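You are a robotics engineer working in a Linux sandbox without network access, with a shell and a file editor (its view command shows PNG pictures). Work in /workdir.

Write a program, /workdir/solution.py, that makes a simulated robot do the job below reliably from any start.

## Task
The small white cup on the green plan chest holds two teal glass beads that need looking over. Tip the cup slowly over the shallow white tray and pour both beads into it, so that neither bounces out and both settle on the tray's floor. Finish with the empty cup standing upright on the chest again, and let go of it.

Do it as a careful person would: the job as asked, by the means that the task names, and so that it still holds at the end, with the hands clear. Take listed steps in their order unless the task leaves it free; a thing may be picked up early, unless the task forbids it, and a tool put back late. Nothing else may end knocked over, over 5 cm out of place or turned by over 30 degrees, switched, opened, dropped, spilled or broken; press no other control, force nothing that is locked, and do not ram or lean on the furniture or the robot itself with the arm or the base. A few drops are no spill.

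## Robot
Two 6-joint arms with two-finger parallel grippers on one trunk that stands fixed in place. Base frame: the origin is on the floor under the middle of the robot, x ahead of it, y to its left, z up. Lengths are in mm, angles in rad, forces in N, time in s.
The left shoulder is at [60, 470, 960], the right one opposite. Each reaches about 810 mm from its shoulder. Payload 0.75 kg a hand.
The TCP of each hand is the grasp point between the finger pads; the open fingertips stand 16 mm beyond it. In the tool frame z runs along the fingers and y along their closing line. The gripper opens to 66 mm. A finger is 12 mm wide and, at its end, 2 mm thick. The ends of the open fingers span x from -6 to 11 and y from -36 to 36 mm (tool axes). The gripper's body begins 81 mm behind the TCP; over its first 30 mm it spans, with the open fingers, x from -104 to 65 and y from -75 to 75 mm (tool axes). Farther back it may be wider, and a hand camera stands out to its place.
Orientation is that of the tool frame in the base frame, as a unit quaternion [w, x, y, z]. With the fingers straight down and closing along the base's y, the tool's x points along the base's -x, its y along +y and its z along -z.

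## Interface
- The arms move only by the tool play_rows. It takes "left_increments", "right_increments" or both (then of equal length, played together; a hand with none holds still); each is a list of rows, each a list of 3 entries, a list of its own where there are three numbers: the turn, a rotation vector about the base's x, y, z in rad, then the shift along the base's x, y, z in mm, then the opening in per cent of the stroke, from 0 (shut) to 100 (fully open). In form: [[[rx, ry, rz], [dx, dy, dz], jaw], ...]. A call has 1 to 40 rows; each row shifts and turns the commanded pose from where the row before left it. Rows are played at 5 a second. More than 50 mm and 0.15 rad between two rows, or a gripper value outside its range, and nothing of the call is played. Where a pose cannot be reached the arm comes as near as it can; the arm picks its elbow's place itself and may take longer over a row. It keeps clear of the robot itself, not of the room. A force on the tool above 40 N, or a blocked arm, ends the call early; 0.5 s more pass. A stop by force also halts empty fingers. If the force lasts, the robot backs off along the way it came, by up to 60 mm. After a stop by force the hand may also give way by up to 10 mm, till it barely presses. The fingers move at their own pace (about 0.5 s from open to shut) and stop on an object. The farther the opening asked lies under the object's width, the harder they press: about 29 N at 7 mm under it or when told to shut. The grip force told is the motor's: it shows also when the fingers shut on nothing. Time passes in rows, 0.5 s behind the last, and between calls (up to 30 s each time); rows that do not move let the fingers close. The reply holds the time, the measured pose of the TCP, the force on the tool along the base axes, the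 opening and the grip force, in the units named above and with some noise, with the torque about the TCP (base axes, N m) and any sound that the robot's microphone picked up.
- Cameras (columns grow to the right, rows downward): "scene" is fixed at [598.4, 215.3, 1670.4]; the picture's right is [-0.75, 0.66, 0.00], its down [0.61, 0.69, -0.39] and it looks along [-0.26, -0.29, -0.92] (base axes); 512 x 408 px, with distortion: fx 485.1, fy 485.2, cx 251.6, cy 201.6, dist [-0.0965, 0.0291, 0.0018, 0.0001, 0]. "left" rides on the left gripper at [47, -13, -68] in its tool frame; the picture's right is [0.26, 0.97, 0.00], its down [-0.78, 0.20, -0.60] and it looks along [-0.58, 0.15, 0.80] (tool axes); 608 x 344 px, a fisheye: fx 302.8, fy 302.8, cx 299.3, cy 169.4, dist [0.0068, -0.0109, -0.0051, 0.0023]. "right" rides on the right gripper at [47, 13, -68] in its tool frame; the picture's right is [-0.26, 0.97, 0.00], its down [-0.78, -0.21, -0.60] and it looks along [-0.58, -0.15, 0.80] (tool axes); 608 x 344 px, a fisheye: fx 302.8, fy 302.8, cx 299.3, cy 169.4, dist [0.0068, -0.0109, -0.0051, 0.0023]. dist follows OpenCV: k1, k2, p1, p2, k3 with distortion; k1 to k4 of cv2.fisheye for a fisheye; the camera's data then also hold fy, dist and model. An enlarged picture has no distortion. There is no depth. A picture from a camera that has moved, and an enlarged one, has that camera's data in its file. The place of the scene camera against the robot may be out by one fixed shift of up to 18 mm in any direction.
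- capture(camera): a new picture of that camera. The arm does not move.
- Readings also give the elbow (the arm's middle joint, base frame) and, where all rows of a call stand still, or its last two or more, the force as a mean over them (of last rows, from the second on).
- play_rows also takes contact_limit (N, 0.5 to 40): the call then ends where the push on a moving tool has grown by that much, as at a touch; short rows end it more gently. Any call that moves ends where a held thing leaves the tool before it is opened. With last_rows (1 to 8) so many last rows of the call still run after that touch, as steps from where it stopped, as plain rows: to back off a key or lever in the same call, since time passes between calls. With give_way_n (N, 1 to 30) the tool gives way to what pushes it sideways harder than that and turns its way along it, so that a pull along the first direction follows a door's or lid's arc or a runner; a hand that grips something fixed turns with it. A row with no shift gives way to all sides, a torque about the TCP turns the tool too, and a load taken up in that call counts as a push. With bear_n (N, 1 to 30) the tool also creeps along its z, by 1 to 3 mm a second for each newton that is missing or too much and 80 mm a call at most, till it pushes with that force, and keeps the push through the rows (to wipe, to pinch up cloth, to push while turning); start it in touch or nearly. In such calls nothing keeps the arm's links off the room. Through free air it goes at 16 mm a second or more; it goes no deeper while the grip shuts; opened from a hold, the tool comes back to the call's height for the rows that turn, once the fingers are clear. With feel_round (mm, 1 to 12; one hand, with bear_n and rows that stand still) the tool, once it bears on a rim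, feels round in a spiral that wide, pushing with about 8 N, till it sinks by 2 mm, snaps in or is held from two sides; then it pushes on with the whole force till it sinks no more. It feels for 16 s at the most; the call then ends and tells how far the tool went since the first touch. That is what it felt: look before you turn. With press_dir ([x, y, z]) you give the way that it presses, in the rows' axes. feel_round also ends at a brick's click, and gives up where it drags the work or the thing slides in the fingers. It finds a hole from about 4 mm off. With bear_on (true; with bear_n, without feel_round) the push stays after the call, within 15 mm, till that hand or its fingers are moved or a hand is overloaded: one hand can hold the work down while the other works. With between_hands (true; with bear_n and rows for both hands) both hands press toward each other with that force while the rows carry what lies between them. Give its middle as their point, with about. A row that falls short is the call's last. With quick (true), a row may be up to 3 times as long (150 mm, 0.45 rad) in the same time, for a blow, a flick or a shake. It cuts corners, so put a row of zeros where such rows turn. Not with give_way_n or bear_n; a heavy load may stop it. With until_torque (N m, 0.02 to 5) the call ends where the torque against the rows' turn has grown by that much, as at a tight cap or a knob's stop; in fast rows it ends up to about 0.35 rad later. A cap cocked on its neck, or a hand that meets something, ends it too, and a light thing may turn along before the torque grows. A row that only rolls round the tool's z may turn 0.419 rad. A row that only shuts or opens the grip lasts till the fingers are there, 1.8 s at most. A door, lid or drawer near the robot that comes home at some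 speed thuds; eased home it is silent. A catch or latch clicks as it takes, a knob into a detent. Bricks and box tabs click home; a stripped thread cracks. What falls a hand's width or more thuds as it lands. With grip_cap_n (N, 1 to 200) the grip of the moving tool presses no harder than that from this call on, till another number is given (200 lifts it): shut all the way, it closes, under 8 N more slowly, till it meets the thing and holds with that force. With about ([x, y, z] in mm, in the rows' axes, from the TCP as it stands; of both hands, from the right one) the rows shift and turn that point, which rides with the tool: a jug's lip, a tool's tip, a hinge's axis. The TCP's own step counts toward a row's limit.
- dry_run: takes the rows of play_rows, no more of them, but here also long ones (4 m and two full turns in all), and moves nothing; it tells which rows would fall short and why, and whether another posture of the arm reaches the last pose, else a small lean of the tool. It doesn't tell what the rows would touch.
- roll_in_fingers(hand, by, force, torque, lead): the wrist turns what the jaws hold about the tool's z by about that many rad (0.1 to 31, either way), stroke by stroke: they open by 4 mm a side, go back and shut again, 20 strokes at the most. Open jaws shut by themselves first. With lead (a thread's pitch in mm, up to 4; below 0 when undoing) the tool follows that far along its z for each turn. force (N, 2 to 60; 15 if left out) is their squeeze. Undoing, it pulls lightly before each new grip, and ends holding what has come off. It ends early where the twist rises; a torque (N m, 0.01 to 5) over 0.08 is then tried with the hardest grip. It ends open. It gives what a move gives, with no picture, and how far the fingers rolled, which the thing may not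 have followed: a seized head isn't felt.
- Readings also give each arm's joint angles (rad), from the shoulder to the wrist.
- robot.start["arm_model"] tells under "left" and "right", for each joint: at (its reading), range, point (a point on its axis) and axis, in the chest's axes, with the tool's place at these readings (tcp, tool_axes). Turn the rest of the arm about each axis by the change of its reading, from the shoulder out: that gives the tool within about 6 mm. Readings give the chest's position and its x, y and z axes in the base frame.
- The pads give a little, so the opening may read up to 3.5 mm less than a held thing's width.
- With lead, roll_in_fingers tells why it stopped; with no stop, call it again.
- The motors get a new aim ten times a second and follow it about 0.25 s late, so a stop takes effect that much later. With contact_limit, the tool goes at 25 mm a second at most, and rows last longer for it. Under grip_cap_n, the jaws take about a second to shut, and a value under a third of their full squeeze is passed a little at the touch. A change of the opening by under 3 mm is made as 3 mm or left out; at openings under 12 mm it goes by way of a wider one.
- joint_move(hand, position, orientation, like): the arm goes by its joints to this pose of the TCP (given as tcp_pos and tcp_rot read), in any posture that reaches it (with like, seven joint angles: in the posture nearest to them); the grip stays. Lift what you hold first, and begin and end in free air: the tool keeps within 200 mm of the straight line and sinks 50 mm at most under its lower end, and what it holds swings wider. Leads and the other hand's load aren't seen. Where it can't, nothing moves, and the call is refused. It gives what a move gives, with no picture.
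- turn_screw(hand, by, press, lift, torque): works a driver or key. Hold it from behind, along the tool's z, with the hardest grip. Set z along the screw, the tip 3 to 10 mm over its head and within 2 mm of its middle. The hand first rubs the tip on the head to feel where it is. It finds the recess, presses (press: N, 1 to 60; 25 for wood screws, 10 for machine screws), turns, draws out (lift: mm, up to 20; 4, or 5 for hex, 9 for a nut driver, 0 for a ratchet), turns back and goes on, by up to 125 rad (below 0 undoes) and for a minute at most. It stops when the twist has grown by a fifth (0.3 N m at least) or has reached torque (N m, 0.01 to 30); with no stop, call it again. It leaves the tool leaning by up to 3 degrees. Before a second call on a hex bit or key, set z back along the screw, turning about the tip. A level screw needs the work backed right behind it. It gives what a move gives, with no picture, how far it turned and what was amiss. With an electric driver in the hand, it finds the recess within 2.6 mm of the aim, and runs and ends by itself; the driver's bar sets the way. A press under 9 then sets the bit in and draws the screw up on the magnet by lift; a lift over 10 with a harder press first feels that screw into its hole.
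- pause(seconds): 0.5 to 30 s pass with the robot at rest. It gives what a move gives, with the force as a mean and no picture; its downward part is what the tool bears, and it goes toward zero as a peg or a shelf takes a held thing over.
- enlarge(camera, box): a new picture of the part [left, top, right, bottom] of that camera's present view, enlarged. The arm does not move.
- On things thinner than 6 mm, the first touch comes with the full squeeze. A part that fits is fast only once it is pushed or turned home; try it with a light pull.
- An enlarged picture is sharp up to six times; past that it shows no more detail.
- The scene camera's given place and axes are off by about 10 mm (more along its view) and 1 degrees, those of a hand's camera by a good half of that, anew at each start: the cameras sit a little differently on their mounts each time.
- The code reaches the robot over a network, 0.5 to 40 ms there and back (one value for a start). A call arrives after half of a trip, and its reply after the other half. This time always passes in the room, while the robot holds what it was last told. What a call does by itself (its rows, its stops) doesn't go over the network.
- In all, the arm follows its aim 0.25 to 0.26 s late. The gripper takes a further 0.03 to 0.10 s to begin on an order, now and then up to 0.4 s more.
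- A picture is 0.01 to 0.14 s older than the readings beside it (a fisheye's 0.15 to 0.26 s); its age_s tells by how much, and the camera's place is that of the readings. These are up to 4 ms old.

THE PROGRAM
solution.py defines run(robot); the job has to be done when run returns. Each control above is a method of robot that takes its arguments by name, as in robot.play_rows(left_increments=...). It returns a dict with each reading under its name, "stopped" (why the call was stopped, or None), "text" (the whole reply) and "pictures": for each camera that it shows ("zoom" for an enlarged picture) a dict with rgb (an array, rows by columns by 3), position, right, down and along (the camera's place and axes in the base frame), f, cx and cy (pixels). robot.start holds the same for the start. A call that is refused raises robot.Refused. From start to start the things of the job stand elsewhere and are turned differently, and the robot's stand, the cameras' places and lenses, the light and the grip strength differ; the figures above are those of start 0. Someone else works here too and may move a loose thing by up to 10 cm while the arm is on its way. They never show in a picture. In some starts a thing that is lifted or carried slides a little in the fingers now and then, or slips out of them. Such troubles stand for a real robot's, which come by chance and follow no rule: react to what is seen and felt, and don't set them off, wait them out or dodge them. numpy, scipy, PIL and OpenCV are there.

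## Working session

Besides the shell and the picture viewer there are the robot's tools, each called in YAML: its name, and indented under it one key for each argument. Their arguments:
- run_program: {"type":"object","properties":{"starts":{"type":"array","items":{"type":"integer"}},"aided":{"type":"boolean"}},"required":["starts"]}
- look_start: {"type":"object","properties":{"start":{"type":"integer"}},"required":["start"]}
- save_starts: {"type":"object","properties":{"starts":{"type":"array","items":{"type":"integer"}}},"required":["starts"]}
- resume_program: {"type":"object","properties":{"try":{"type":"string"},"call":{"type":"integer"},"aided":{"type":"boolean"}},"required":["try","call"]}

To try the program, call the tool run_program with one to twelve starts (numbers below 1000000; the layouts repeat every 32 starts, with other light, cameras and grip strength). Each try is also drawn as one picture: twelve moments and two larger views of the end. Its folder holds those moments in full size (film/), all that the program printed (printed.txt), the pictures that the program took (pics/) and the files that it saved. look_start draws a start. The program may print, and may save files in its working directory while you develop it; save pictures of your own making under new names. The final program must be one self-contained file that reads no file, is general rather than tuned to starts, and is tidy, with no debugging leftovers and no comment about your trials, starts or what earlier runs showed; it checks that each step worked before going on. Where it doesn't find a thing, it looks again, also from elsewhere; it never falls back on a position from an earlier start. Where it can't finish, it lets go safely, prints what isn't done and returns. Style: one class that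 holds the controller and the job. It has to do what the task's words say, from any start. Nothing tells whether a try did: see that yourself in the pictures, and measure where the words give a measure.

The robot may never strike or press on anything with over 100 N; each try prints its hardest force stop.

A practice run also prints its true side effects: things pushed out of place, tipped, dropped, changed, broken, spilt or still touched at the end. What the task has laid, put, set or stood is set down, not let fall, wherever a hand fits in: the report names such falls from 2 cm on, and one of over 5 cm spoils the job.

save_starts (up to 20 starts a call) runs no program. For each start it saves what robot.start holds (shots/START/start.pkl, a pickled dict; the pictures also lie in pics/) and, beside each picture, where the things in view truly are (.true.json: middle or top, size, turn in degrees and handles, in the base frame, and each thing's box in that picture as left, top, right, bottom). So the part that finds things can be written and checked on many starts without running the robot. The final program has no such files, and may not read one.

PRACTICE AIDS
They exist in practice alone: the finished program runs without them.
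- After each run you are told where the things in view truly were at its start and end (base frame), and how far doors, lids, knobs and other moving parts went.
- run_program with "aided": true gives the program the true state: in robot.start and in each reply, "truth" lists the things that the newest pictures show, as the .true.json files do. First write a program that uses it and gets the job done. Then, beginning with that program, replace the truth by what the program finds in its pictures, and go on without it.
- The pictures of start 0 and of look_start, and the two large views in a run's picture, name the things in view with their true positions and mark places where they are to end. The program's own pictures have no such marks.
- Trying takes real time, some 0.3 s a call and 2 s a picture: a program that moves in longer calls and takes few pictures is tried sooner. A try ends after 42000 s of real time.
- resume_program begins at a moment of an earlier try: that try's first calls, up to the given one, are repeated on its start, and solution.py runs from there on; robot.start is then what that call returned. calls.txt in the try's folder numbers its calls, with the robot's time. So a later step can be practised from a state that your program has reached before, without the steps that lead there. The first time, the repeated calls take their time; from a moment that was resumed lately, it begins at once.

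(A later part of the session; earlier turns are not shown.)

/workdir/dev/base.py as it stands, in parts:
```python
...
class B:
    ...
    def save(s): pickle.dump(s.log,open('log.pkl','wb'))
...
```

View /workdir/runs/028_start345/film.png

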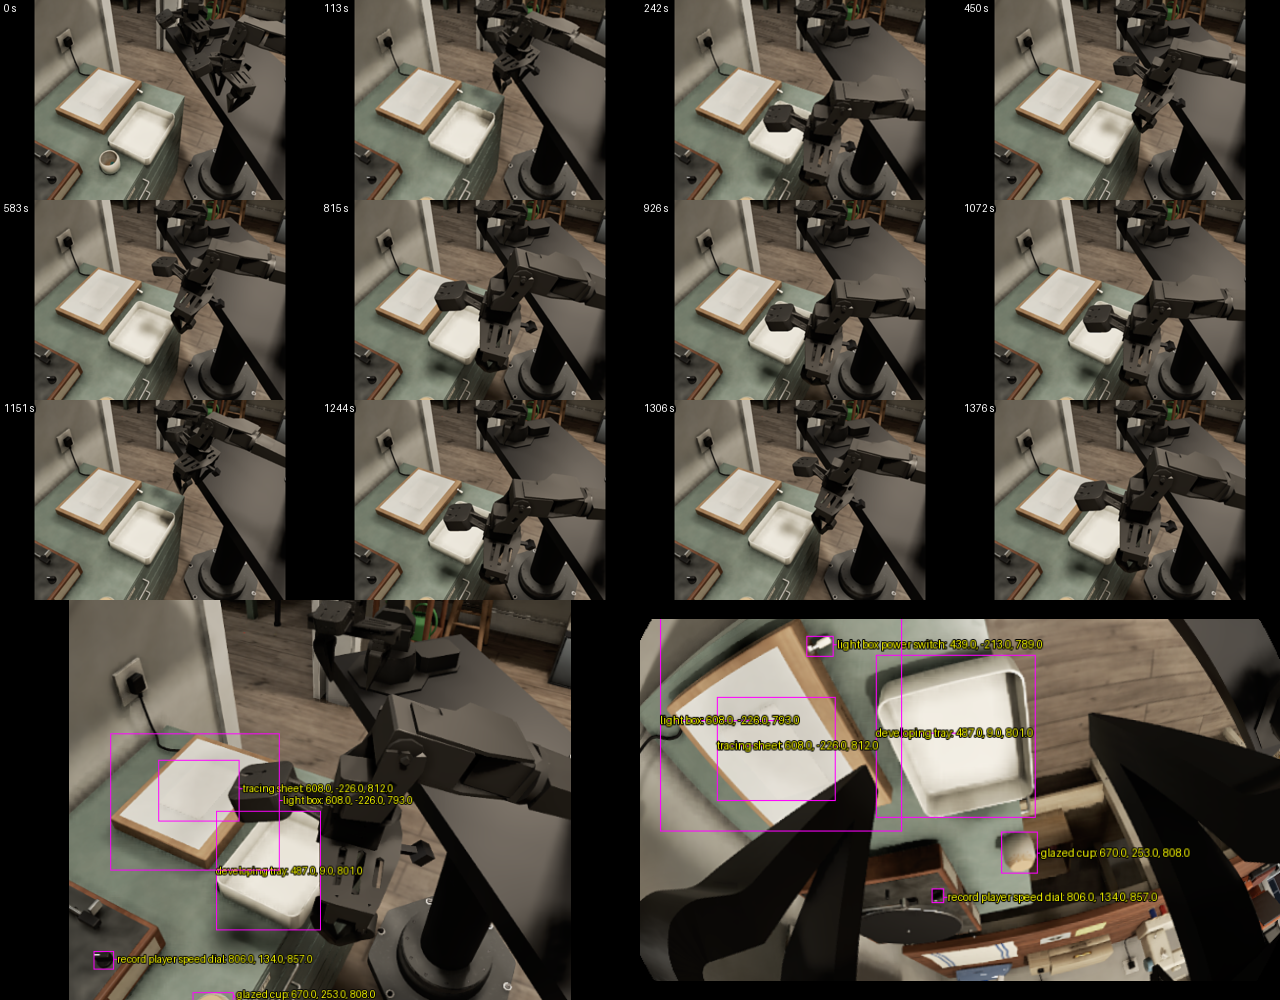

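View /workdir/runs/028_start315/film.png

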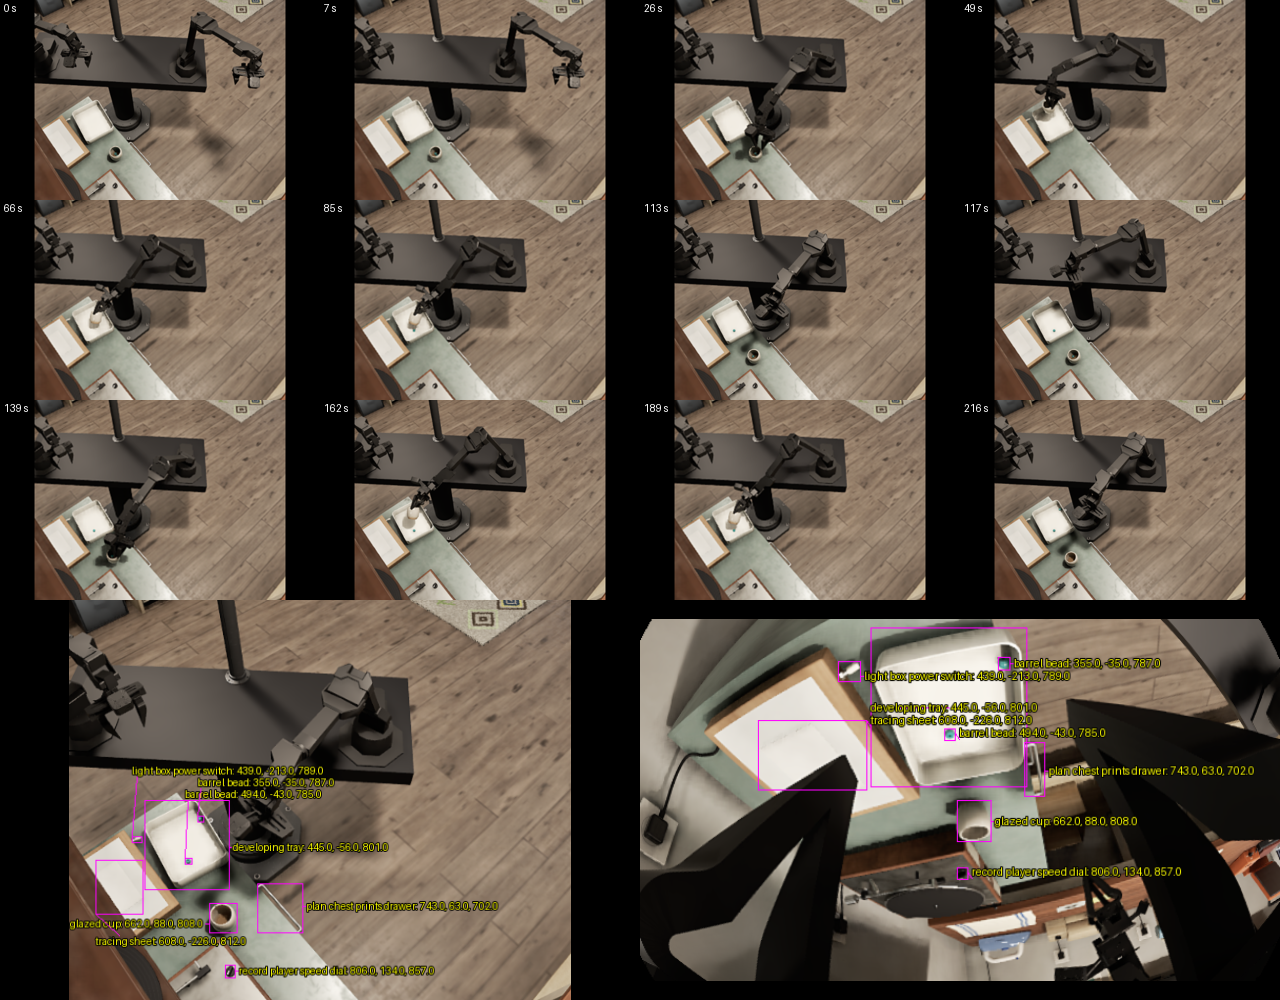

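```bash
cd /workdir && head -50 runs/028_start345/calls.txt | cut -c1-220; ls runs/028_start345/pics | head -60; echo; cut -c1-160 runs/028_start315/calls.txt | sed -n 40,135p; ls dev
```

```text
1 0.1 s capture
2 0.4 s enlarge
3 0.4 s capture
4 2.8 s enlarge
5 5.8 s play_rows
6 8.1 s play_rows
7 8.1 s capture
8 11.0 s capture
9 11.0 s enlarge
10 11.1 s capture
11 11.2 s enlarge
12 12.3 s capture
13 12.3 s enlarge
14 16.3 s play_rows
15 16.4 s capture
16 16.4 s enlarge
17 19.5 s capture
18 19.6 s enlarge
19 20.9 s play_rows
20 21.0 s capture
21 21.0 s enlarge
22 24.1 s play_rows
23 25.9 s play_rows
24 27.8 s play_rows
25 29.8 s play_rows
26 29.8 s capture
27 29.9 s enlarge
28 35.1 s play_rows
29 35.1 s capture
30 35.2 s enlarge
31 41.0 s play_rows
32 42.6 s play_rows
33 44.9 s play_rows
34 46.9 s play_rows
35 46.9 s capture
36 47.3 s enlarge
37 49.1 s enlarge
38 51.1 s enlarge
39 52.7 s enlarge
40 54.1 s capture
41 62.7 s enlarge
42 64.0 s enlarge
43 65.3 s enlarge
44 66.5 s enlarge
45 68.0 s capture
46 68.3 s enlarge
47 70.7 s enlarge
48 72.4 s enlarge
49 74.2 s enlarge
50 75.8 s capture
000_left.json
000_left.png
000_right.json
000_right.png
000_scene.json
000_scene.png
001_scene.json
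001_scene.png
002_zoom.json
002_zoom.png
003_scene.json
003_scene.png
004_zoom.json
004_zoom.png
008_left.json
008_left.png
009_left.json
009_left.png
011_zoom.json
011_zoom.png
012_right.json
012_right.png
013_zoom.json
013_zoom.png
014_right.json
014_right.png
015_zoom.json
015_zoom.png
018_left.json
018_left.png
019_zoom.json
019_zoom.png
020_right.json
020_right.png
021_zoom.json
021_zoom.png
023_left.json
023_left.png
024_zoom.json
024_zoom.png
031_left.json
031_left.png
032_zoom.json
032_zoom.png
035_left.json
035_left.png
036_zoom.json
036_zoom.png
043_scene.json
043_scene.png
044_zoom.json
044_zoom.png
045_zoom.json
045_zoom.png
046_zoom.json
046_zoom.png
047_zoom.json
047_zoom.png
049_scene.json
049_scene.png

40 61.8 s enlarge
41 66.4 s play_rows
42 74.9 s play_rows
43 78.3 s play_rows
44 80.0 s play_rows
45 85.3 s play_rows
46 86.5 s play_rows
47 91.6 s play_rows
48 96.2 s play_rows
49 96.2 s capture
50 96.2 s enlarge
51 100.9 s play_rows
52 103.2 s play_rows
53 104.2 s play_rows
54 105.7 s play_rows
55 108.7 s play_rows
56 108.7 s capture
57 108.7 s enlarge
58 112.0 s play_rows
59 112.0 s capture
60 112.1 s enlarge
61 112.6 s capture
62 112.7 s enlarge
63 112.7 s capture
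64 112.8 s enlarge
65 112.8 s capture
66 112.9 s enlarge
67 114.8 s play_rows
68 114.8 s capture
69 114.9 s enlarge
70 116.4 s capture
71 116.5 s enlarge
72 116.6 s capture
73 116.9 s enlarge
74 116.9 s capture
75 119.2 s enlarge
76 122.1 s play_rows
77 122.1 s capture
78 122.1 s enlarge
79 122.7 s capture
80 122.8 s enlarge
81 123.3 s capture
82 123.4 s enlarge
83 126.8 s play_rows
84 126.8 s capture
85 126.9 s enlarge
86 128.8 s capture
87 128.8 s enlarge
88 130.6 s play_rows
89 130.6 s capture
90 130.7 s enlarge
91 133.3 s play_rows
92 135.0 s play_rows
93 137.0 s play_rows
94 138.9 s play_rows
95 138.9 s capture
96 139.0 s enlarge
97 143.2 s play_rows
98 143.2 s capture
99 143.2 s enlarge
100 150.1 s play_rows
101 155.8 s play_rows
102 156.7 s play_rows
103 156.8 s capture
104 156.8 s enlarge
105 158.7 s capture
106 158.7 s enlarge
107 159.4 s capture
108 159.4 s enlarge
109 160.8 s enlarge
110 162.0 s capture
111 162.1 s enlarge
112 162.4 s capture
113 162.4 s enlarge
114 165.9 s play_rows
115 174.4 s play_rows
116 178.9 s play_rows
117 180.7 s play_rows
118 188.8 s play_rows
119 190.0 s play_rows
120 195.1 s play_rows
121 199.8 s play_rows
122 199.9 s capture
123 199.9 s enlarge
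124 203.9 s play_rows
125 206.0 s play_rows
126 207.0 s play_rows
127 208.5 s play_rows
128 211.4 s play_rows
129 211.5 s capture
130 211.5 s enlarge
131 214.8 s play_rows
132 214.9 s capture
133 214.9 s enlarge
134 215.6 s capture
135 215.6 s enlarge
base.py
close.py
core.py
cupb.py
cupt.py
cyc.py
cyc2.py
debug.py
e.npy
exp1.py
fake.py
fing.py
fing2.py
geo.py
grip.py
high.py
hold.pkl
inside.py
lip.py
lip2.py
ls.py
m.png
m2.png
main.py
main_v1.py
main_v2.py
main_v3.py
main_v4.py
mock.py
mont.py
p_hold.py
plan.py
plan2.py
prof.py
prof2.py
prof3.py
scenes0.png
scenes1.png
scenes2.png
scenes3.png
show.py
srch.py
sum.py
t.py
t263.py
t_cal.py
t_cal2.py
t_held.py
t_held2.py
t_hold.py
t_pour.py
t_reg.py
t_tint.py
t_tray.py
t_tray2.py
trayq.pkl
trayq.py
traywrong.py
traywrong2.py
vis.py
```

```bash
cd /workdir && cat dev/mont.py; cat dev/debug.py; cat dev/grip.py; cat dev/sum.py; ls runs; ls runs/028_start345 runs/028_start345/film
```

```text
import sys
from PIL import Image
out,cols=sys.argv[1],int(sys.argv[2]); ims=[Image.open(f).convert('RGB') for f in sys.argv[3:]]
w=max(i.width for i in ims);h=max(i.height for i in ims)
W=Image.new('RGB',(w*cols,h*((len(ims)+cols-1)//cols)))
for k,i in enumerate(ims): W.paste(i,(w*(k%cols),h*(k//cols)))
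W.save(out)


import pickle, io, contextlib, traceback, sys, time
np.set_printoptions(precision=1, suppress=True, linewidth=160)
LOG = []
def small(c): return {k: v for k, v in c.items() if k not in ('tones', 'slopes')} | ({'mask': np.isnan(c['tones'][..., 0])} if 'tones' in c else {})
def caller():
    f = sys._getframe(2); n = []
    while f and f.f_code.co_name != 'run': n.append(f.f_code.co_name); f = f.f_back
    return '<'.join(x for x in n if x not in ('find', 'track', 'play', 'attempt', 'work', 'register', 'find_tray', 'inspect'))
class Dbg(PourJob):
    def read(s, r):
        super().read(r); s.reply = r
        for l in r['text'].split('\n'):
            if l.startswith('heard'): print('   ', l)
        if r['stopped']: print('   STOP', r['stopped'], r['left_force'], r['left_joint angles'])
    def move(s, *g, **k):
        super().move(*g, **k); g = g[-1]
        print('  mv t%.0f' % s.reply['clock'], caller(), g[0].round(), 'err', s.pose[0] - g[0], 'F %.0f' % np.linalg.norm(s.reply['left_force']), 'w', s.widths['left'], 'q', np.degrees(joints_for(s.pose))[2:].round())
    def close_up(s, camera, *a):
        s.zoom = super().close_up(camera, *a); s.zcam = camera; return s.zoom
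    def picture(s, camera):
        r = s.robot.capture(camera=camera); s.raw = r['pictures'][camera]
        if 'truth' in r: s.truth = r['truth']
        if 'truth' in r and sys._getframe(1).f_code.co_name in ('wait', 'register', 'count_beads'): print('     truth', [(t['name'][:4], t['centre'], t['tilt']) for t in r['truth'] if t['name'] in ('glazed cup', 'barrel bead', 'developing tray')]) if camera != 'left' else 0
        return s.raw
    def track(s, camera, cam, body, guesses, *a):
        q, p = super().track(camera, cam, body, guesses, *a); name = 'tray' if body is TRAY else 'cup'
        print('#%d' % len(LOG), caller(), camera, name, 'q %.2f' % q, p[0].round(), 'd', p[0] - guesses[0][0], 'ang %.1f' % np.degrees(swing(p[1].apply(Z), guesses[0][1].apply(Z)).magnitude()))
        LOG.append(dict(tag=caller(), camera=camera, body=name, c=small(s.zoom), raw=s.raw, fit=p, q=q, guesses=guesses, args=a, pose=s.pose, held=s.held, truth=getattr(s, 'truth', None), tray=s.tray)); return q, p
    def choose_pinch(s):
        p = super().choose_pinch(); z = p[1].apply(Z); print('pinch az %.0f slant %.0f' % (np.degrees(azimuth_of(z) - azimuth_of(s.cup[0] - SHOULDER)), np.degrees(np.arccos(-z[2] / np.cos(CUP_LEAN)))), 'overlap %.0f' % shortfall(s.tray, s.cup[0] + placed(p, hand_points(36)), 8)); return p
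    def wait(s, rows, jaw=None):
        if 'truth' in s.robot.start and jaw is not None: s.picture('scene')
        super().wait(rows, jaw)
        if 'truth' in s.robot.start and (jaw is not None or rows == 6): print('wait', jaw, 'w', s.widths['left']); s.picture('scene')
    def attempt(s, step):
        print('>', step.__name__); return super().attempt(step)
    def calibrate(s): super().calibrate(); print('cal %.2f' % s.eye_quality, s.eye_error)
    def register(s, cup, e):
        old = s.tray; t = super().register(cup, e); print('reg', s.tray[0].round(), 'd', s.tray[0] - old[0], 'yaw %.0f' % np.degrees(s.tray[1].as_rotvec()[2])); return t
    def check_hold(s):
        old = s.held; super().check_hold(); p = chain(s.pose, s.held); q = fit(s.zoom, [CUP], p, 1, 0.01)[0]
        print('#%d' % len(LOG), 'check_hold<' + caller(), 'left', 'cup', 'q %.2f' % q, 'kept' if old is s.held else ''); print('held', s.held[0], 57.3 * s.held[1].apply(Z))
        LOG.append(dict(tag='check_hold<' + caller(), camera='left', body='cup', c=small(s.zoom), raw=s.raw, fit=p, q=q, pose=s.pose, held=s.held, truth=getattr(s, 'truth', None), tray=s.tray))
    def count_beads(s, camera):
        n = super().count_beads(camera); print('#%d beads' % len(LOG), camera, n); LOG.append(dict(tag='beads', camera=camera, c=small(s.zoom), n=n, tray=s.tray_in.get(camera))); return n
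def run(robot):
    buf = io.StringIO()
    with contextlib.redirect_stdout(buf):
        try: Dbg(robot).run()
        except Exception: print(traceback.format_exc())
    open('out.txt', 'w').write(buf.getvalue()); pickle.dump(LOG, open('log.pkl', 'wb'))
import sys,glob,re,pickle,numpy as np
np.set_printoptions(precision=1,suppress=True)
for r in sys.argv[1:]:
  for f in sorted(glob.glob('/workdir/runs/%s_start*/out.txt'%r)):
    o=[]
    for l in open(f):
        if l.startswith('pinch'): p=l.split()[4]
        if l.startswith('wait 0'): o.append('| s%s w%s'%(p,l.split()[3]))
        m=re.search(r' w (\S+) q',l)
        if m: w=m[1]
        if l.startswith('held'):
            v=np.array(re.findall(r'-?\d+\.\d*',l),float); a=v[3:]/57.3; o.append('(w%s s%.0f d%.0f)'%(w,np.degrees(np.arctan2(-a[0],-a[2])),-(np.array([8.6,0,16])-v[:3])@a))
    t=[]
    t=[x for x in t if np.linalg.norm(x-t[0])<15] if t else [np.zeros(3)]
    print(f.split('start')[1].split('/')[0],*o,'tray',t[-1]-t[0])
import sys,glob,re
for f in sorted(glob.glob('/workdir/runs/%s_start*/out.txt'%sys.argv[1])):
    L=open(f).read().split('\n'); o=[]; F=0; E=0
    for l in L:
        m=re.match(r'#(\d+) (\S*) (\w+) (\w+) q (\S+)',l)
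        if m: o.append('%s:%s%s%s'%(m[1],m[3][0],m[4][0].upper(),m[5][1:] if m[5][0]=='0' else '1'))
        elif re.match(r'#\d+ beads',l): w=l.split(); o.append('%s:B%s=%s'%(w[0][1:],w[2][0],w[3]))
        elif l.startswith('cal'): o.append('cal'+l[4:8])
        elif l.startswith('pinch'): w=l.split(); o.append('(%s,%s,%s)'%(w[2],w[4],w[6]))
        elif l.startswith('  mv'): F=max(F,int(re.search(r' F (\d+)',l)[1]))
        elif re.search('heard|STOP|Setback|Done|Not done|Error',l): o.append('['+l.strip()[:70 if 'Done' not in l else 4]+']')
    print(f.split('start')[1].split('/')[0],'F',F,*o)
004_start23
005_start30
006_start7
007_start7
008_start25
009_start32
009_start33
009_start36
009_start43
009_start46
009_start51
009_start59
009_start63
010_start32
010_start33
010_start36
010_start43
010_start46
010_start63
011_start32
011_start36
012_start32
012_start43
013_start33
013_start46
013_start51
013_start59
013_start63
013_start76
013_start85
013_start94
014_start130
014_start131
014_start133
014_start134
014_start135
014_start136
014_start137
014_start138
014_start141
014_start143
014_start144
014_start145
015_start143
016_start130
016_start133
016_start143
016_start146
016_start148
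016_start150
016_start151
016_start152
016_start153
016_start154
017_start156
017_start157
017_start160
017_start164
017_start172
017_start178
017_start181
017_start190
018_start160
018_start161
018_start162
018_start163
018_start165
018_start166
018_start167
018_start168
018_start169
018_start170
018_start171
018_start173
019_start193
019_start194
019_start197
019_start199
019_start200
019_start202
020_start143
020_start163
020_start199
020_start200
020_start202
021_start143
021_start163
021_start200
021_start202
022_start210
022_start215
022_start219
022_start224
022_start228
022_start231
022_start236
022_start239
022_start241
022_start245
022_start249
022_start254
023_start163
023_start202
023_start249
024_start143
024_start163
024_start200
024_start202
024_start219
024_start228
024_start231
024_start241
024_start245
024_start249
025_start202
025_start210
025_start215
025_start219
025_start231
025_start241
026_start256
026_start259
026_start260
026_start263
026_start266
026_start268
026_start270
026_start273
026_start277
026_start280
026_start283
026_start286
028_start288
028_start292
028_start300
028_start309
028_start315
028_start318
028_start321
028_start326
028_start330
028_start335
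028_start339
028_start345
runs/028_start345:
calls.txt
film
film.png
pics
printed.txt
solution.py

runs/028_start345/film:
00_0s.png
01_113s.png
02_242s.png
03_450s.png
04_583s.png
05_815s.png
06_926s.png
07_1072s.png
08_1151s.png
09_1244s.png
10_1306s.png
11_1376s.png
```

```bash
cd /workdir && python - <<'E'
from PIL import Image
import glob
d='runs/028_start345/pics/'
fs=['023_left.png','024_zoom.png','031_left.png','032_zoom.png','035_left.png','036_zoom.png','043_scene.png']
import os
print(sorted(os.listdir(d))[58:110])
W=Image.new('RGB',(1300,1100))
pos=[(0,0),(620,0),(0,360),(620,360),(0,720),(620,720),(900,0)]
for f,p in zip(fs,pos):
    im=Image.open(d+f); im.thumbnail((608,350)); W.paste(im,p)
W.save('dev/m.png')
E
```

```text
['049_scene.json', '049_scene.png', '050_zoom.json', '050_zoom.png', '052_zoom.json', '052_zoom.png', '053_zoom.json', '053_zoom.png', '054_zoom.json', '054_zoom.png', '055_left.json', '055_left.png', '057_zoom.json', '057_zoom.png', '058_zoom.json', '058_zoom.png', '059_zoom.json', '059_zoom.png', '060_zoom.json', '060_zoom.png', '062_right.json', '062_right.png', '063_zoom.json', '063_zoom.png', '064_zoom.json', '064_zoom.png', '065_zoom.json', '065_zoom.png', '067_zoom.json', '067_zoom.png', '070_scene.json', '070_scene.png', '071_zoom.json', '071_zoom.png', '072_zoom.json', '072_zoom.png', '073_zoom.json', '073_zoom.png', '074_zoom.json', '074_zoom.png', '076_left.json', '076_left.png', '077_zoom.json', '077_zoom.png', '078_zoom.json', '078_zoom.png', '079_zoom.json', '079_zoom.png', '080_zoom.json', '080_zoom.png', '082_right.json', '082_right.png']
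```

View /workdir/dev/m.png

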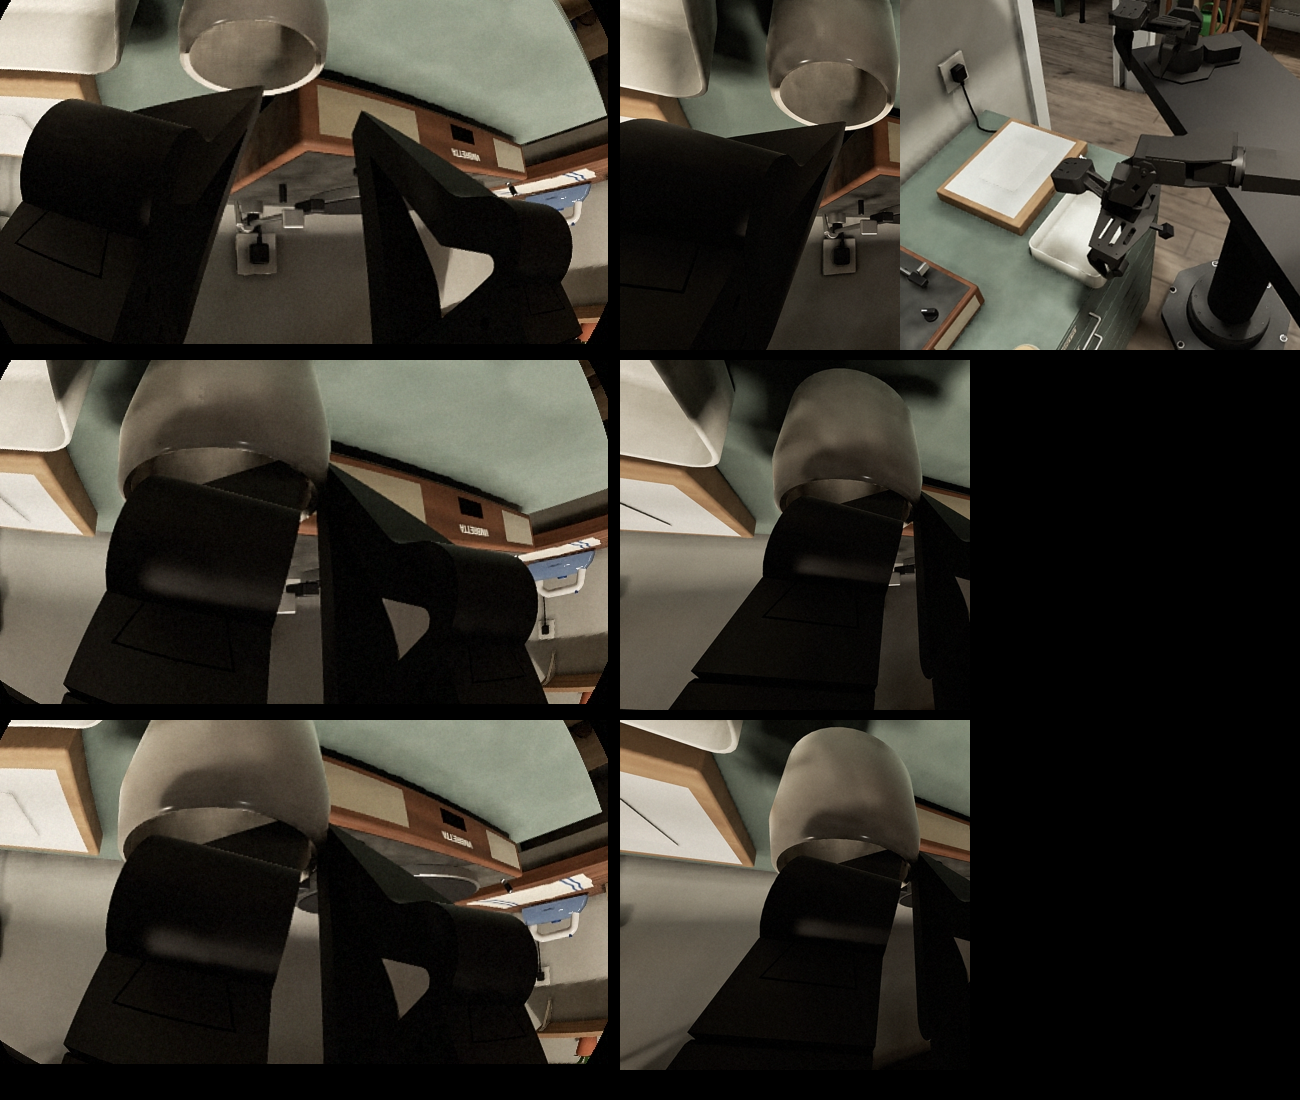

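```bash
cd /workdir && for f in $(grep -l "left the tool\|not in the fingers\|has slid" runs/0{16,17,18,19,20,21,22,23,24,25,26}_*/{out,printed}.txt 2>/dev/null); do echo "== $f"; grep -n -B3 "left the tool\|not in the fingers\|has slid" $f | grep -v "^--" | cut -c1-170 | grep -v "Setback: stopped" | head -14; done 2>/dev/null | head -170
```

```text
== runs/018_start163/out.txt
20-wait 0.0 w 8.8
21-     truth [('glaz', [636.0, 104.0, 808.0], 1), ('deve', [497.0, -2.0, 801.0], 0)]
22-  mv t25 lift<pick_up [646. 120. 863.] err [-0.9 -0.8 -5.8] F 10 w 7.3 q [ 64. -45.  27.  38.]
23:   STOP stopped in row 7 (left hand): the held thing left the tool; the commanded pose is now the measured one [-3.1, 3.6, -0.4] [0.634, 0.773, 0.0, 1.061, -0.628, 0.5
== runs/019_start200/out.txt
42-wait 0.0 w 8.0
43-     truth [('glaz', [631.0, 109.0, 808.0], 0), ('deve', [498.0, -4.0, 801.0], 0)]
44-  mv t39 lift<pick_up<pick_up [644. 140. 858.] err [ -1.9   1.4 -10.5] F 11 w 5.2 q [ 67. -44.  28.  48.]
45:   STOP stopped in row 7 (left hand): the held thing left the tool; the commanded pose is now the measured one [-11.4, 8.6, -1.8] [0.611, 0.75, 0.0, 1.122, -0.614, 0.5
70-     truth [('glaz', [672.0, 144.0, 808.0], 0), ('deve', [498.0, -4.0, 801.0], 0)]
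71-wait 0.0 w 9.1
72-     truth [('glaz', [675.0, 144.0, 808.0], 1), ('deve', [498.0, -4.0, 801.0], 0)]
73:   STOP stopped in row 7 (left hand): the held thing left the tool; the commanded pose is now the measured one [9.4, -5.4, 0.4] [0.511, 0.897, 0.0, 1.028, -0.583, 0.49
104-wait 0.0 w 8.8
105-     truth [('glaz', [689.0, 150.0, 809.0], 4), ('deve', [498.0, -4.0, 801.0], 0)]
106-  mv t92 lift<pick_up<pick_up [699. 183. 867.] err [ -0.9   1.3 -12.1] F 10 w 7.7 q [ 54. -31.  31.  30.]
107:   STOP stopped in row 10 (left hand): the held thing left the tool; the commanded pose is now the measured one [-7.4, 5.6, -0.2] [0.611, 0.815, 0.0, 1.168, -0.756, 0
138-     truth [('glaz', [667.0, 116.0, 809.0], 3), ('deve', [498.0, -4.0, 801.0], 0)]
139-  mv t122 lift<pick_up<pick_up [680. 148. 868.] err [-1.3  0.9 -9.3] F 12 w 5.9 q [ 57. -32.  29.  32.]
== runs/019_start202/out.txt
84-  mv t108 tip<pour [460.  10. 871.] err [0.7 0.6 1.3] F 18 w 7.4 q [  99. -132.   26.   64.]
85-  mv t109 retrace<pour [460.  10. 896.] err [1.4 0.5 1.3] F 11 w 7.4 q [  99. -128.   24.   59.]
86-  mv t115 retrace<pour [456.  24. 927.] err [-2.3  3.6 -5.7] F 19 w 7.4 q [ 77. -64.  56.  88.]
87:   STOP stopped in row 18 (left hand): the held thing left the tool; the commanded pose is now the measured one [16.2, -12.5, 0.5] [0.621, 1.068, 0.0, 0.595, -0.525, 0
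== runs/020_start200/out.txt
25-#8 check_hold<lift<pick_up<pick_up left cup q 0.80 
26-held [ -0.6 -26.6  -0.7] [-32.9   9.7 -45.9]
27-  mv t28 lift<pick_up<pick_up [644. 141. 917.] err [-2.  -0.7 -3.6] F 9 w 5.6 q [ 64. -36.  35.  40.]
28:   STOP stopped in row 13 (left hand): the held thing left the tool; the commanded pose is now the measured one [-0.8, 1.0, -1.8] [0.941, 0.632, 0.0, 1.295, -0.85, 0.7
== runs/020_start202/out.txt
21-     truth [('glaz', [629.0, 106.0, 808.0], 0), ('deve', [478.0, -16.0, 801.0], 0), ('barr', [636.0, 112.0, 787.0], 0), ('barr', [623.0, 100.0, 787.0], 0)]
22-wait 0.0 w 8.0
23-     truth [('glaz', [632.0, 109.0, 808.0], 1), ('deve', [478.0, -16.0, 801.0], 0), ('barr', [638.0, 116.0, 788.0], 1), ('barr', [626.0, 103.0, 788.0], 1)]
24:   STOP stopped in row 7 (left hand): the held thing left the tool; the commanded pose is now the measured one [-10.7, 7.6, 0.4] [0.606, 0.824, 0.0, 1.161, -0.745, 0.5
== runs/021_start143/out.txt
123-     truth [('glaz', [638.0, 105.0, 808.0], 0), ('deve', [443.0, -55.0, 801.0], 0), ('barr', [631.0, 94.0, 787.0], 0)]
124-  mv t122 let_go<set_down<lift<pick_up<cycle [601. 142. 893.] err [-1.7 -0.6 -0.6] F 19 w 33.9 q [ 86. -81.  24.  83.]
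125-#31 see_cup<set_down<lift<pick_up<cycle left cup q 0.82 [640. 115. 838.] d [-4.9  1.5 -6.3] ang 0.1
126:CYC fail 48 the cup has slid in the fingers z 892
== runs/021_start163/out.txt
53-  mv t57 lift<pick_up<cycle [658. 116. 868.] err [-1.4  2.  -7.3] F 11 w 6.9 q [ 59. -41.  30.  32.]
54-#13 check_hold<lift<pick_up<cycle left cup q 0.86 
55-held [ -2.1 -22.8  -6.4] [-36.9  15.3 -41.1]
56:   STOP stopped in row 6 (left hand): the held thing left the tool; the commanded pose is now the measured one [-4.7, 4.9, -1.0] [0.625, 0.829, 0.0, 0.972, -0.59, 0.62
57:CYC fail 48 stopped in row 6 (left hand): the held thing left the tool;  z 919
110-     truth [('glaz', [647.0, 99.0, 808.0], 0), ('deve', [497.0, -2.0, 801.0], 0)]
111-wait 0.0 w 6.3
112-     truth [('glaz', [652.0, 98.0, 809.0], 2), ('deve', [497.0, -2.0, 801.0], 0)]
113:   STOP stopped in row 7 (left hand): the held thing left the tool; the commanded pose is now the measured one [-6.0, 5.2, 0.4] [0.625, 0.923, 0.0, 0.967, -0.674, 0.5
114:CYC fail 48 stopped in row 7 (left hand): the held thing left the tool;  z 869
174-  mv t173 lift<pick_up<cycle [661. 110. 870.] err [-0.6  0.8 -7.8] F 9 w 6.9 q [ 55. -39.  31.  32.]
175-#43 check_hold<lift<pick_up<cycle left cup q 0.70 
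176-held [ -1.7 -25.   -0.2] [-35.7  11.2 -43.4]
177:   STOP stopped in row 5 (left hand): the held thing left the tool; the commanded pose is now the measured one [-6.8, 6.3, -0.9] [0.632, 0.867, 0.0, 0.902, -0.579, 0.
== runs/021_start200/out.txt
157-     truth [('glaz', [658.0, 98.0, 808.0], 0), ('deve', [498.0, -4.0, 801.0], 0)]
158-  mv t159 let_go<set_down<lift<pick_up<cycle [643. 137. 896.] err [ 1.5 -0.1  3.8] F 29 w 34.6 q [ 62. -17.  34.  14.]
159-#33 see_cup<set_down<lift<pick_up<cycle left cup q 0.88 [657. 103. 841.] d [-1.7 -2.7 -0.6] ang 1.7
160:CYC fail 38 the cup has slid in the fingers z 900
== runs/021_start202/out.txt
54-  mv t54 lift<pick_up<cycle [656. 140. 867.] err [-1.   3.1 -7.3] F 10 w 7.4 q [ 63. -41.  30.  44.]
55-#13 check_hold<lift<pick_up<cycle left cup q 0.77 
56-held [ -1.4 -25.5  -2.4] [-34.1  12.2 -44.4]
57:   STOP stopped in row 5 (left hand): the held thing left the tool; the commanded pose is now the measured one [-1.8, 1.8, 0.1] [0.599, 0.799, 0.0, 1.042, -0.609, 0.62
58:CYC fail 48 stopped in row 5 (left hand): the held thing left the tool;  z 912
111-  mv t105 lift<pick_up<cycle [656. 140. 864.] err [-0.1 -0.4 -0.9] F 26 w 7.0 q [ 63. -42.  30.  45.]
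112-#29 check_hold<lift<pick_up<cycle left cup q 0.65 
113-held [ -1.1 -23.9   0.6] [-40.1  13.1 -38.7]
114:   STOP stopped in row 6 (left hand): the held thing left the tool; the commanded pose is now the measured one [-4.8, 3.2, 0.2] [0.602, 0.791, 0.0, 1.023, -0.599, 0.6
115:CYC fail 48 stopped in row 6 (left hand): the held thing left the tool;  z 924
236-  mv t231 lift<pick_up<cycle [685. 133. 869.] err [-0.2  0.9 -9.4] F 9 w 7.0 q [ 52. -25.  30.  22.]
237-#57 check_hold<lift<pick_up<cycle left cup q 0.79 
238-held [ -1.5 -25.7  -0.7] [-36.3  11.4 -42.9]
239:   STOP stopped in row 5 (left hand): the held thing left the tool; the commanded pose is now the measured one [-5.3, 4.7, -1.3] [0.552, 0.909, 0.0, 0.841, -0.365, 0.
== runs/022_start231/printed.txt
1:Setback: the cup has slid in the fingers
== runs/022_start245/printed.txt
== runs/022_start249/printed.txt
== runs/023_start249/out.txt
201-#51 check_hold<set_down<cycle left cup q 0.71 
202-held [ -1.5 -26.5  -5.1] [-26.4   9.3 -50. ]
203-    heard: thud
204:   STOP stopped in row 1 (left hand): the held thing left the tool; the commanded pose is now the measured one [-24.0, 13.0, -3.6] [0.525, 1.047, 0.0, 0.483, -0.122, 
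205:CYC fail 39 stopped in row 1 (left hand): the held thing left the tool;  z 917
206-> recover
207-Setback: the arm cannot go that way
208-CYC start (39, 21)
209:CYC fail 39 the cup is not in the fingers z 917
210-> recover
211-Setback: the arm cannot go that way
212-CYC start (39, 21)
213:CYC fail 39 the cup is not in the fingers z 917
214-> recover
== runs/025_start202/out.txt
24-  mv t30 lift<pick_up [645. 140. 865.] err [-1.7  1.4 -9.4] F 10 w 5.4 q [ 60. -21.  35.  20.]
25-#8 check_hold<regrip_if_slid<lift<pick_up left cup q 0.66 
26-held [ -3.  -28.   -3.3] [-31.4   6.7 -47.5]
27:   STOP stopped in row 6 (left hand): the held thing left the tool; the commanded pose is now the measured one [0.4, -0.5, 1.3] [0.571, 0.75, 0.0, 1.047, -0.314, 0.705
== runs/025_start215/out.txt
26-  mv t39 lift<pick_up [642. 131. 867.] err [-2.7  1.9 -8.3] F 10 w 6.0 q [ 60. -23.  35.  21.]
27-#11 check_hold<regrip_if_slid<lift<pick_up left cup q 0.83 
28-held [ -1.6 -26.4  -5.5] [-27.2  10.  -49.4]
29:   STOP stopped in row 5 (left hand): the held thing left the tool; the commanded pose is now the measured one [-10.3, 8.9, -2.3] [0.593, 0.771, 0.0, 1.037, -0.36, 0.7
70-     truth [('glaz', [634.0, 109.0, 808.0], 0), ('deve', [477.0, -23.0, 801.0], 0), ('barr', [626.0, 99.0, 789.0], 90), ('barr', [621.0, 112.0, 787.0], 0)]
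71-  mv t92 let_go<set_down<regrip_if_slid<lift<pick_up [621. 131. 911.] err [ 2.4 -1.   3.3] F 28 w 33.8 q [ 59. -19.  44.  17.]
72-#25 see_cup<set_down<regrip_if_slid<lift<pick_up left cup q 0.86 [631. 108. 842.] d [ 1.2 -0.6 -3. ] ang 0.2
73:Setback: the cup has slid in the fingers
== runs/026_start286/printed.txt
1:Setback: the cup has slid in the fingers
```

```bash
cd /workdir && python dev/mont.py dev/m.png 3 runs/028_start345/pics/0{43_scene,55_left,62_right,76_left,82_right}.png runs/028_start345/pics/$(ls runs/028_start345/pics | grep "_left.png" | sed -n 10p); python - <<'E'
from PIL import Image
im=Image.open('/workdir/dev/m.png'); print(im.size)
E
```

```text
(1824, 816)
```

View /workdir/dev/m.png

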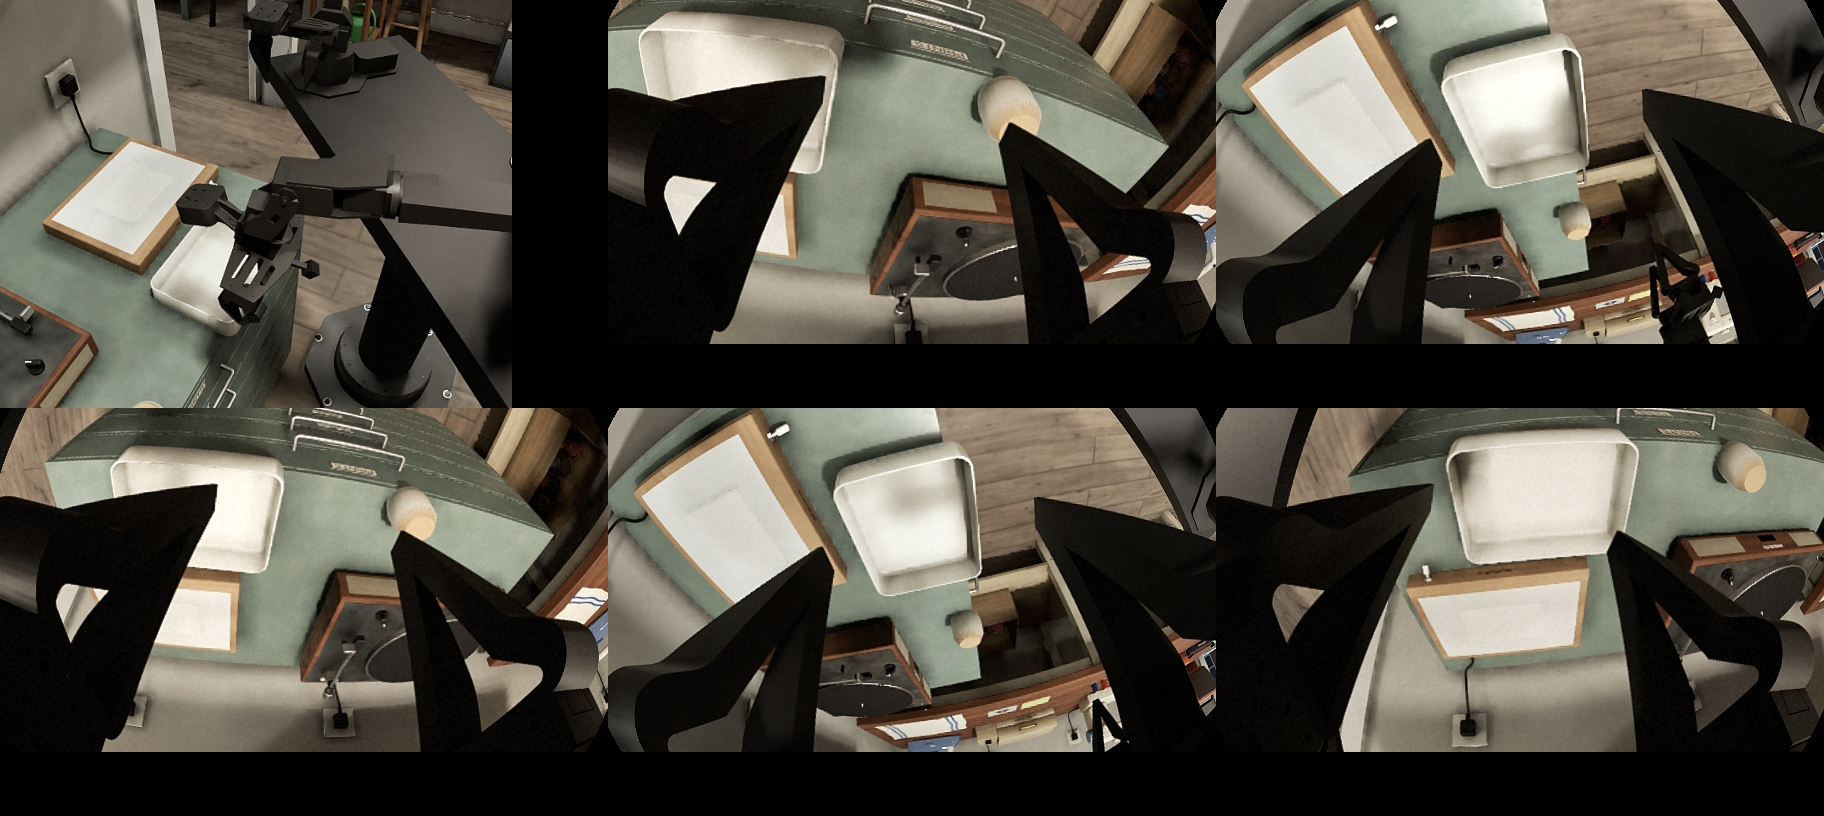

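```bash
cd /workdir && ls runs/028_start315/pics | grep png | sed -n 22,48p | tr '\n' ' '; sed -n 55,72p runs/028_start315/calls.txt
```

```text
032_zoom.png 035_left.png 036_zoom.png 042_left.png 043_zoom.png 044_right.png 045_zoom.png 046_right.png 048_zoom.png 049_zoom.png 063_left.png 064_zoom.png 072_left.png 073_zoom.png 075_right.png 076_zoom.png 077_right.png 078_zoom.png 079_scene.png 080_zoom.png 081_scene.png 082_zoom.png 084_left.png 085_zoom.png 086_left.png 087_zoom.png 088_scene.png 55 108.7 s play_rows
56 108.7 s capture
57 108.7 s enlarge
58 112.0 s play_rows
59 112.0 s capture
60 112.1 s enlarge
61 112.6 s capture
62 112.7 s enlarge
63 112.7 s capture
64 112.8 s enlarge
65 112.8 s capture
66 112.9 s enlarge
67 114.8 s play_rows
68 114.8 s capture
69 114.9 s enlarge
70 116.4 s capture
71 116.5 s enlarge
72 116.6 s capture
```

```bash
cd /workdir && python - <<'E'
from PIL import Image
d='runs/028_start315/pics/'
fs=['073_zoom.png','078_zoom.png','082_zoom.png','087_zoom.png','084_left.png','072_left.png']
W=Image.new('RGB',(1500,900))
for k,f in enumerate(fs):
    im=Image.open(d+f); im.thumbnail((500,450)); W.paste(im,(500*(k%3),450*(k//3)))
W.save('dev/m.png')
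E
```

```text
(no output)
```

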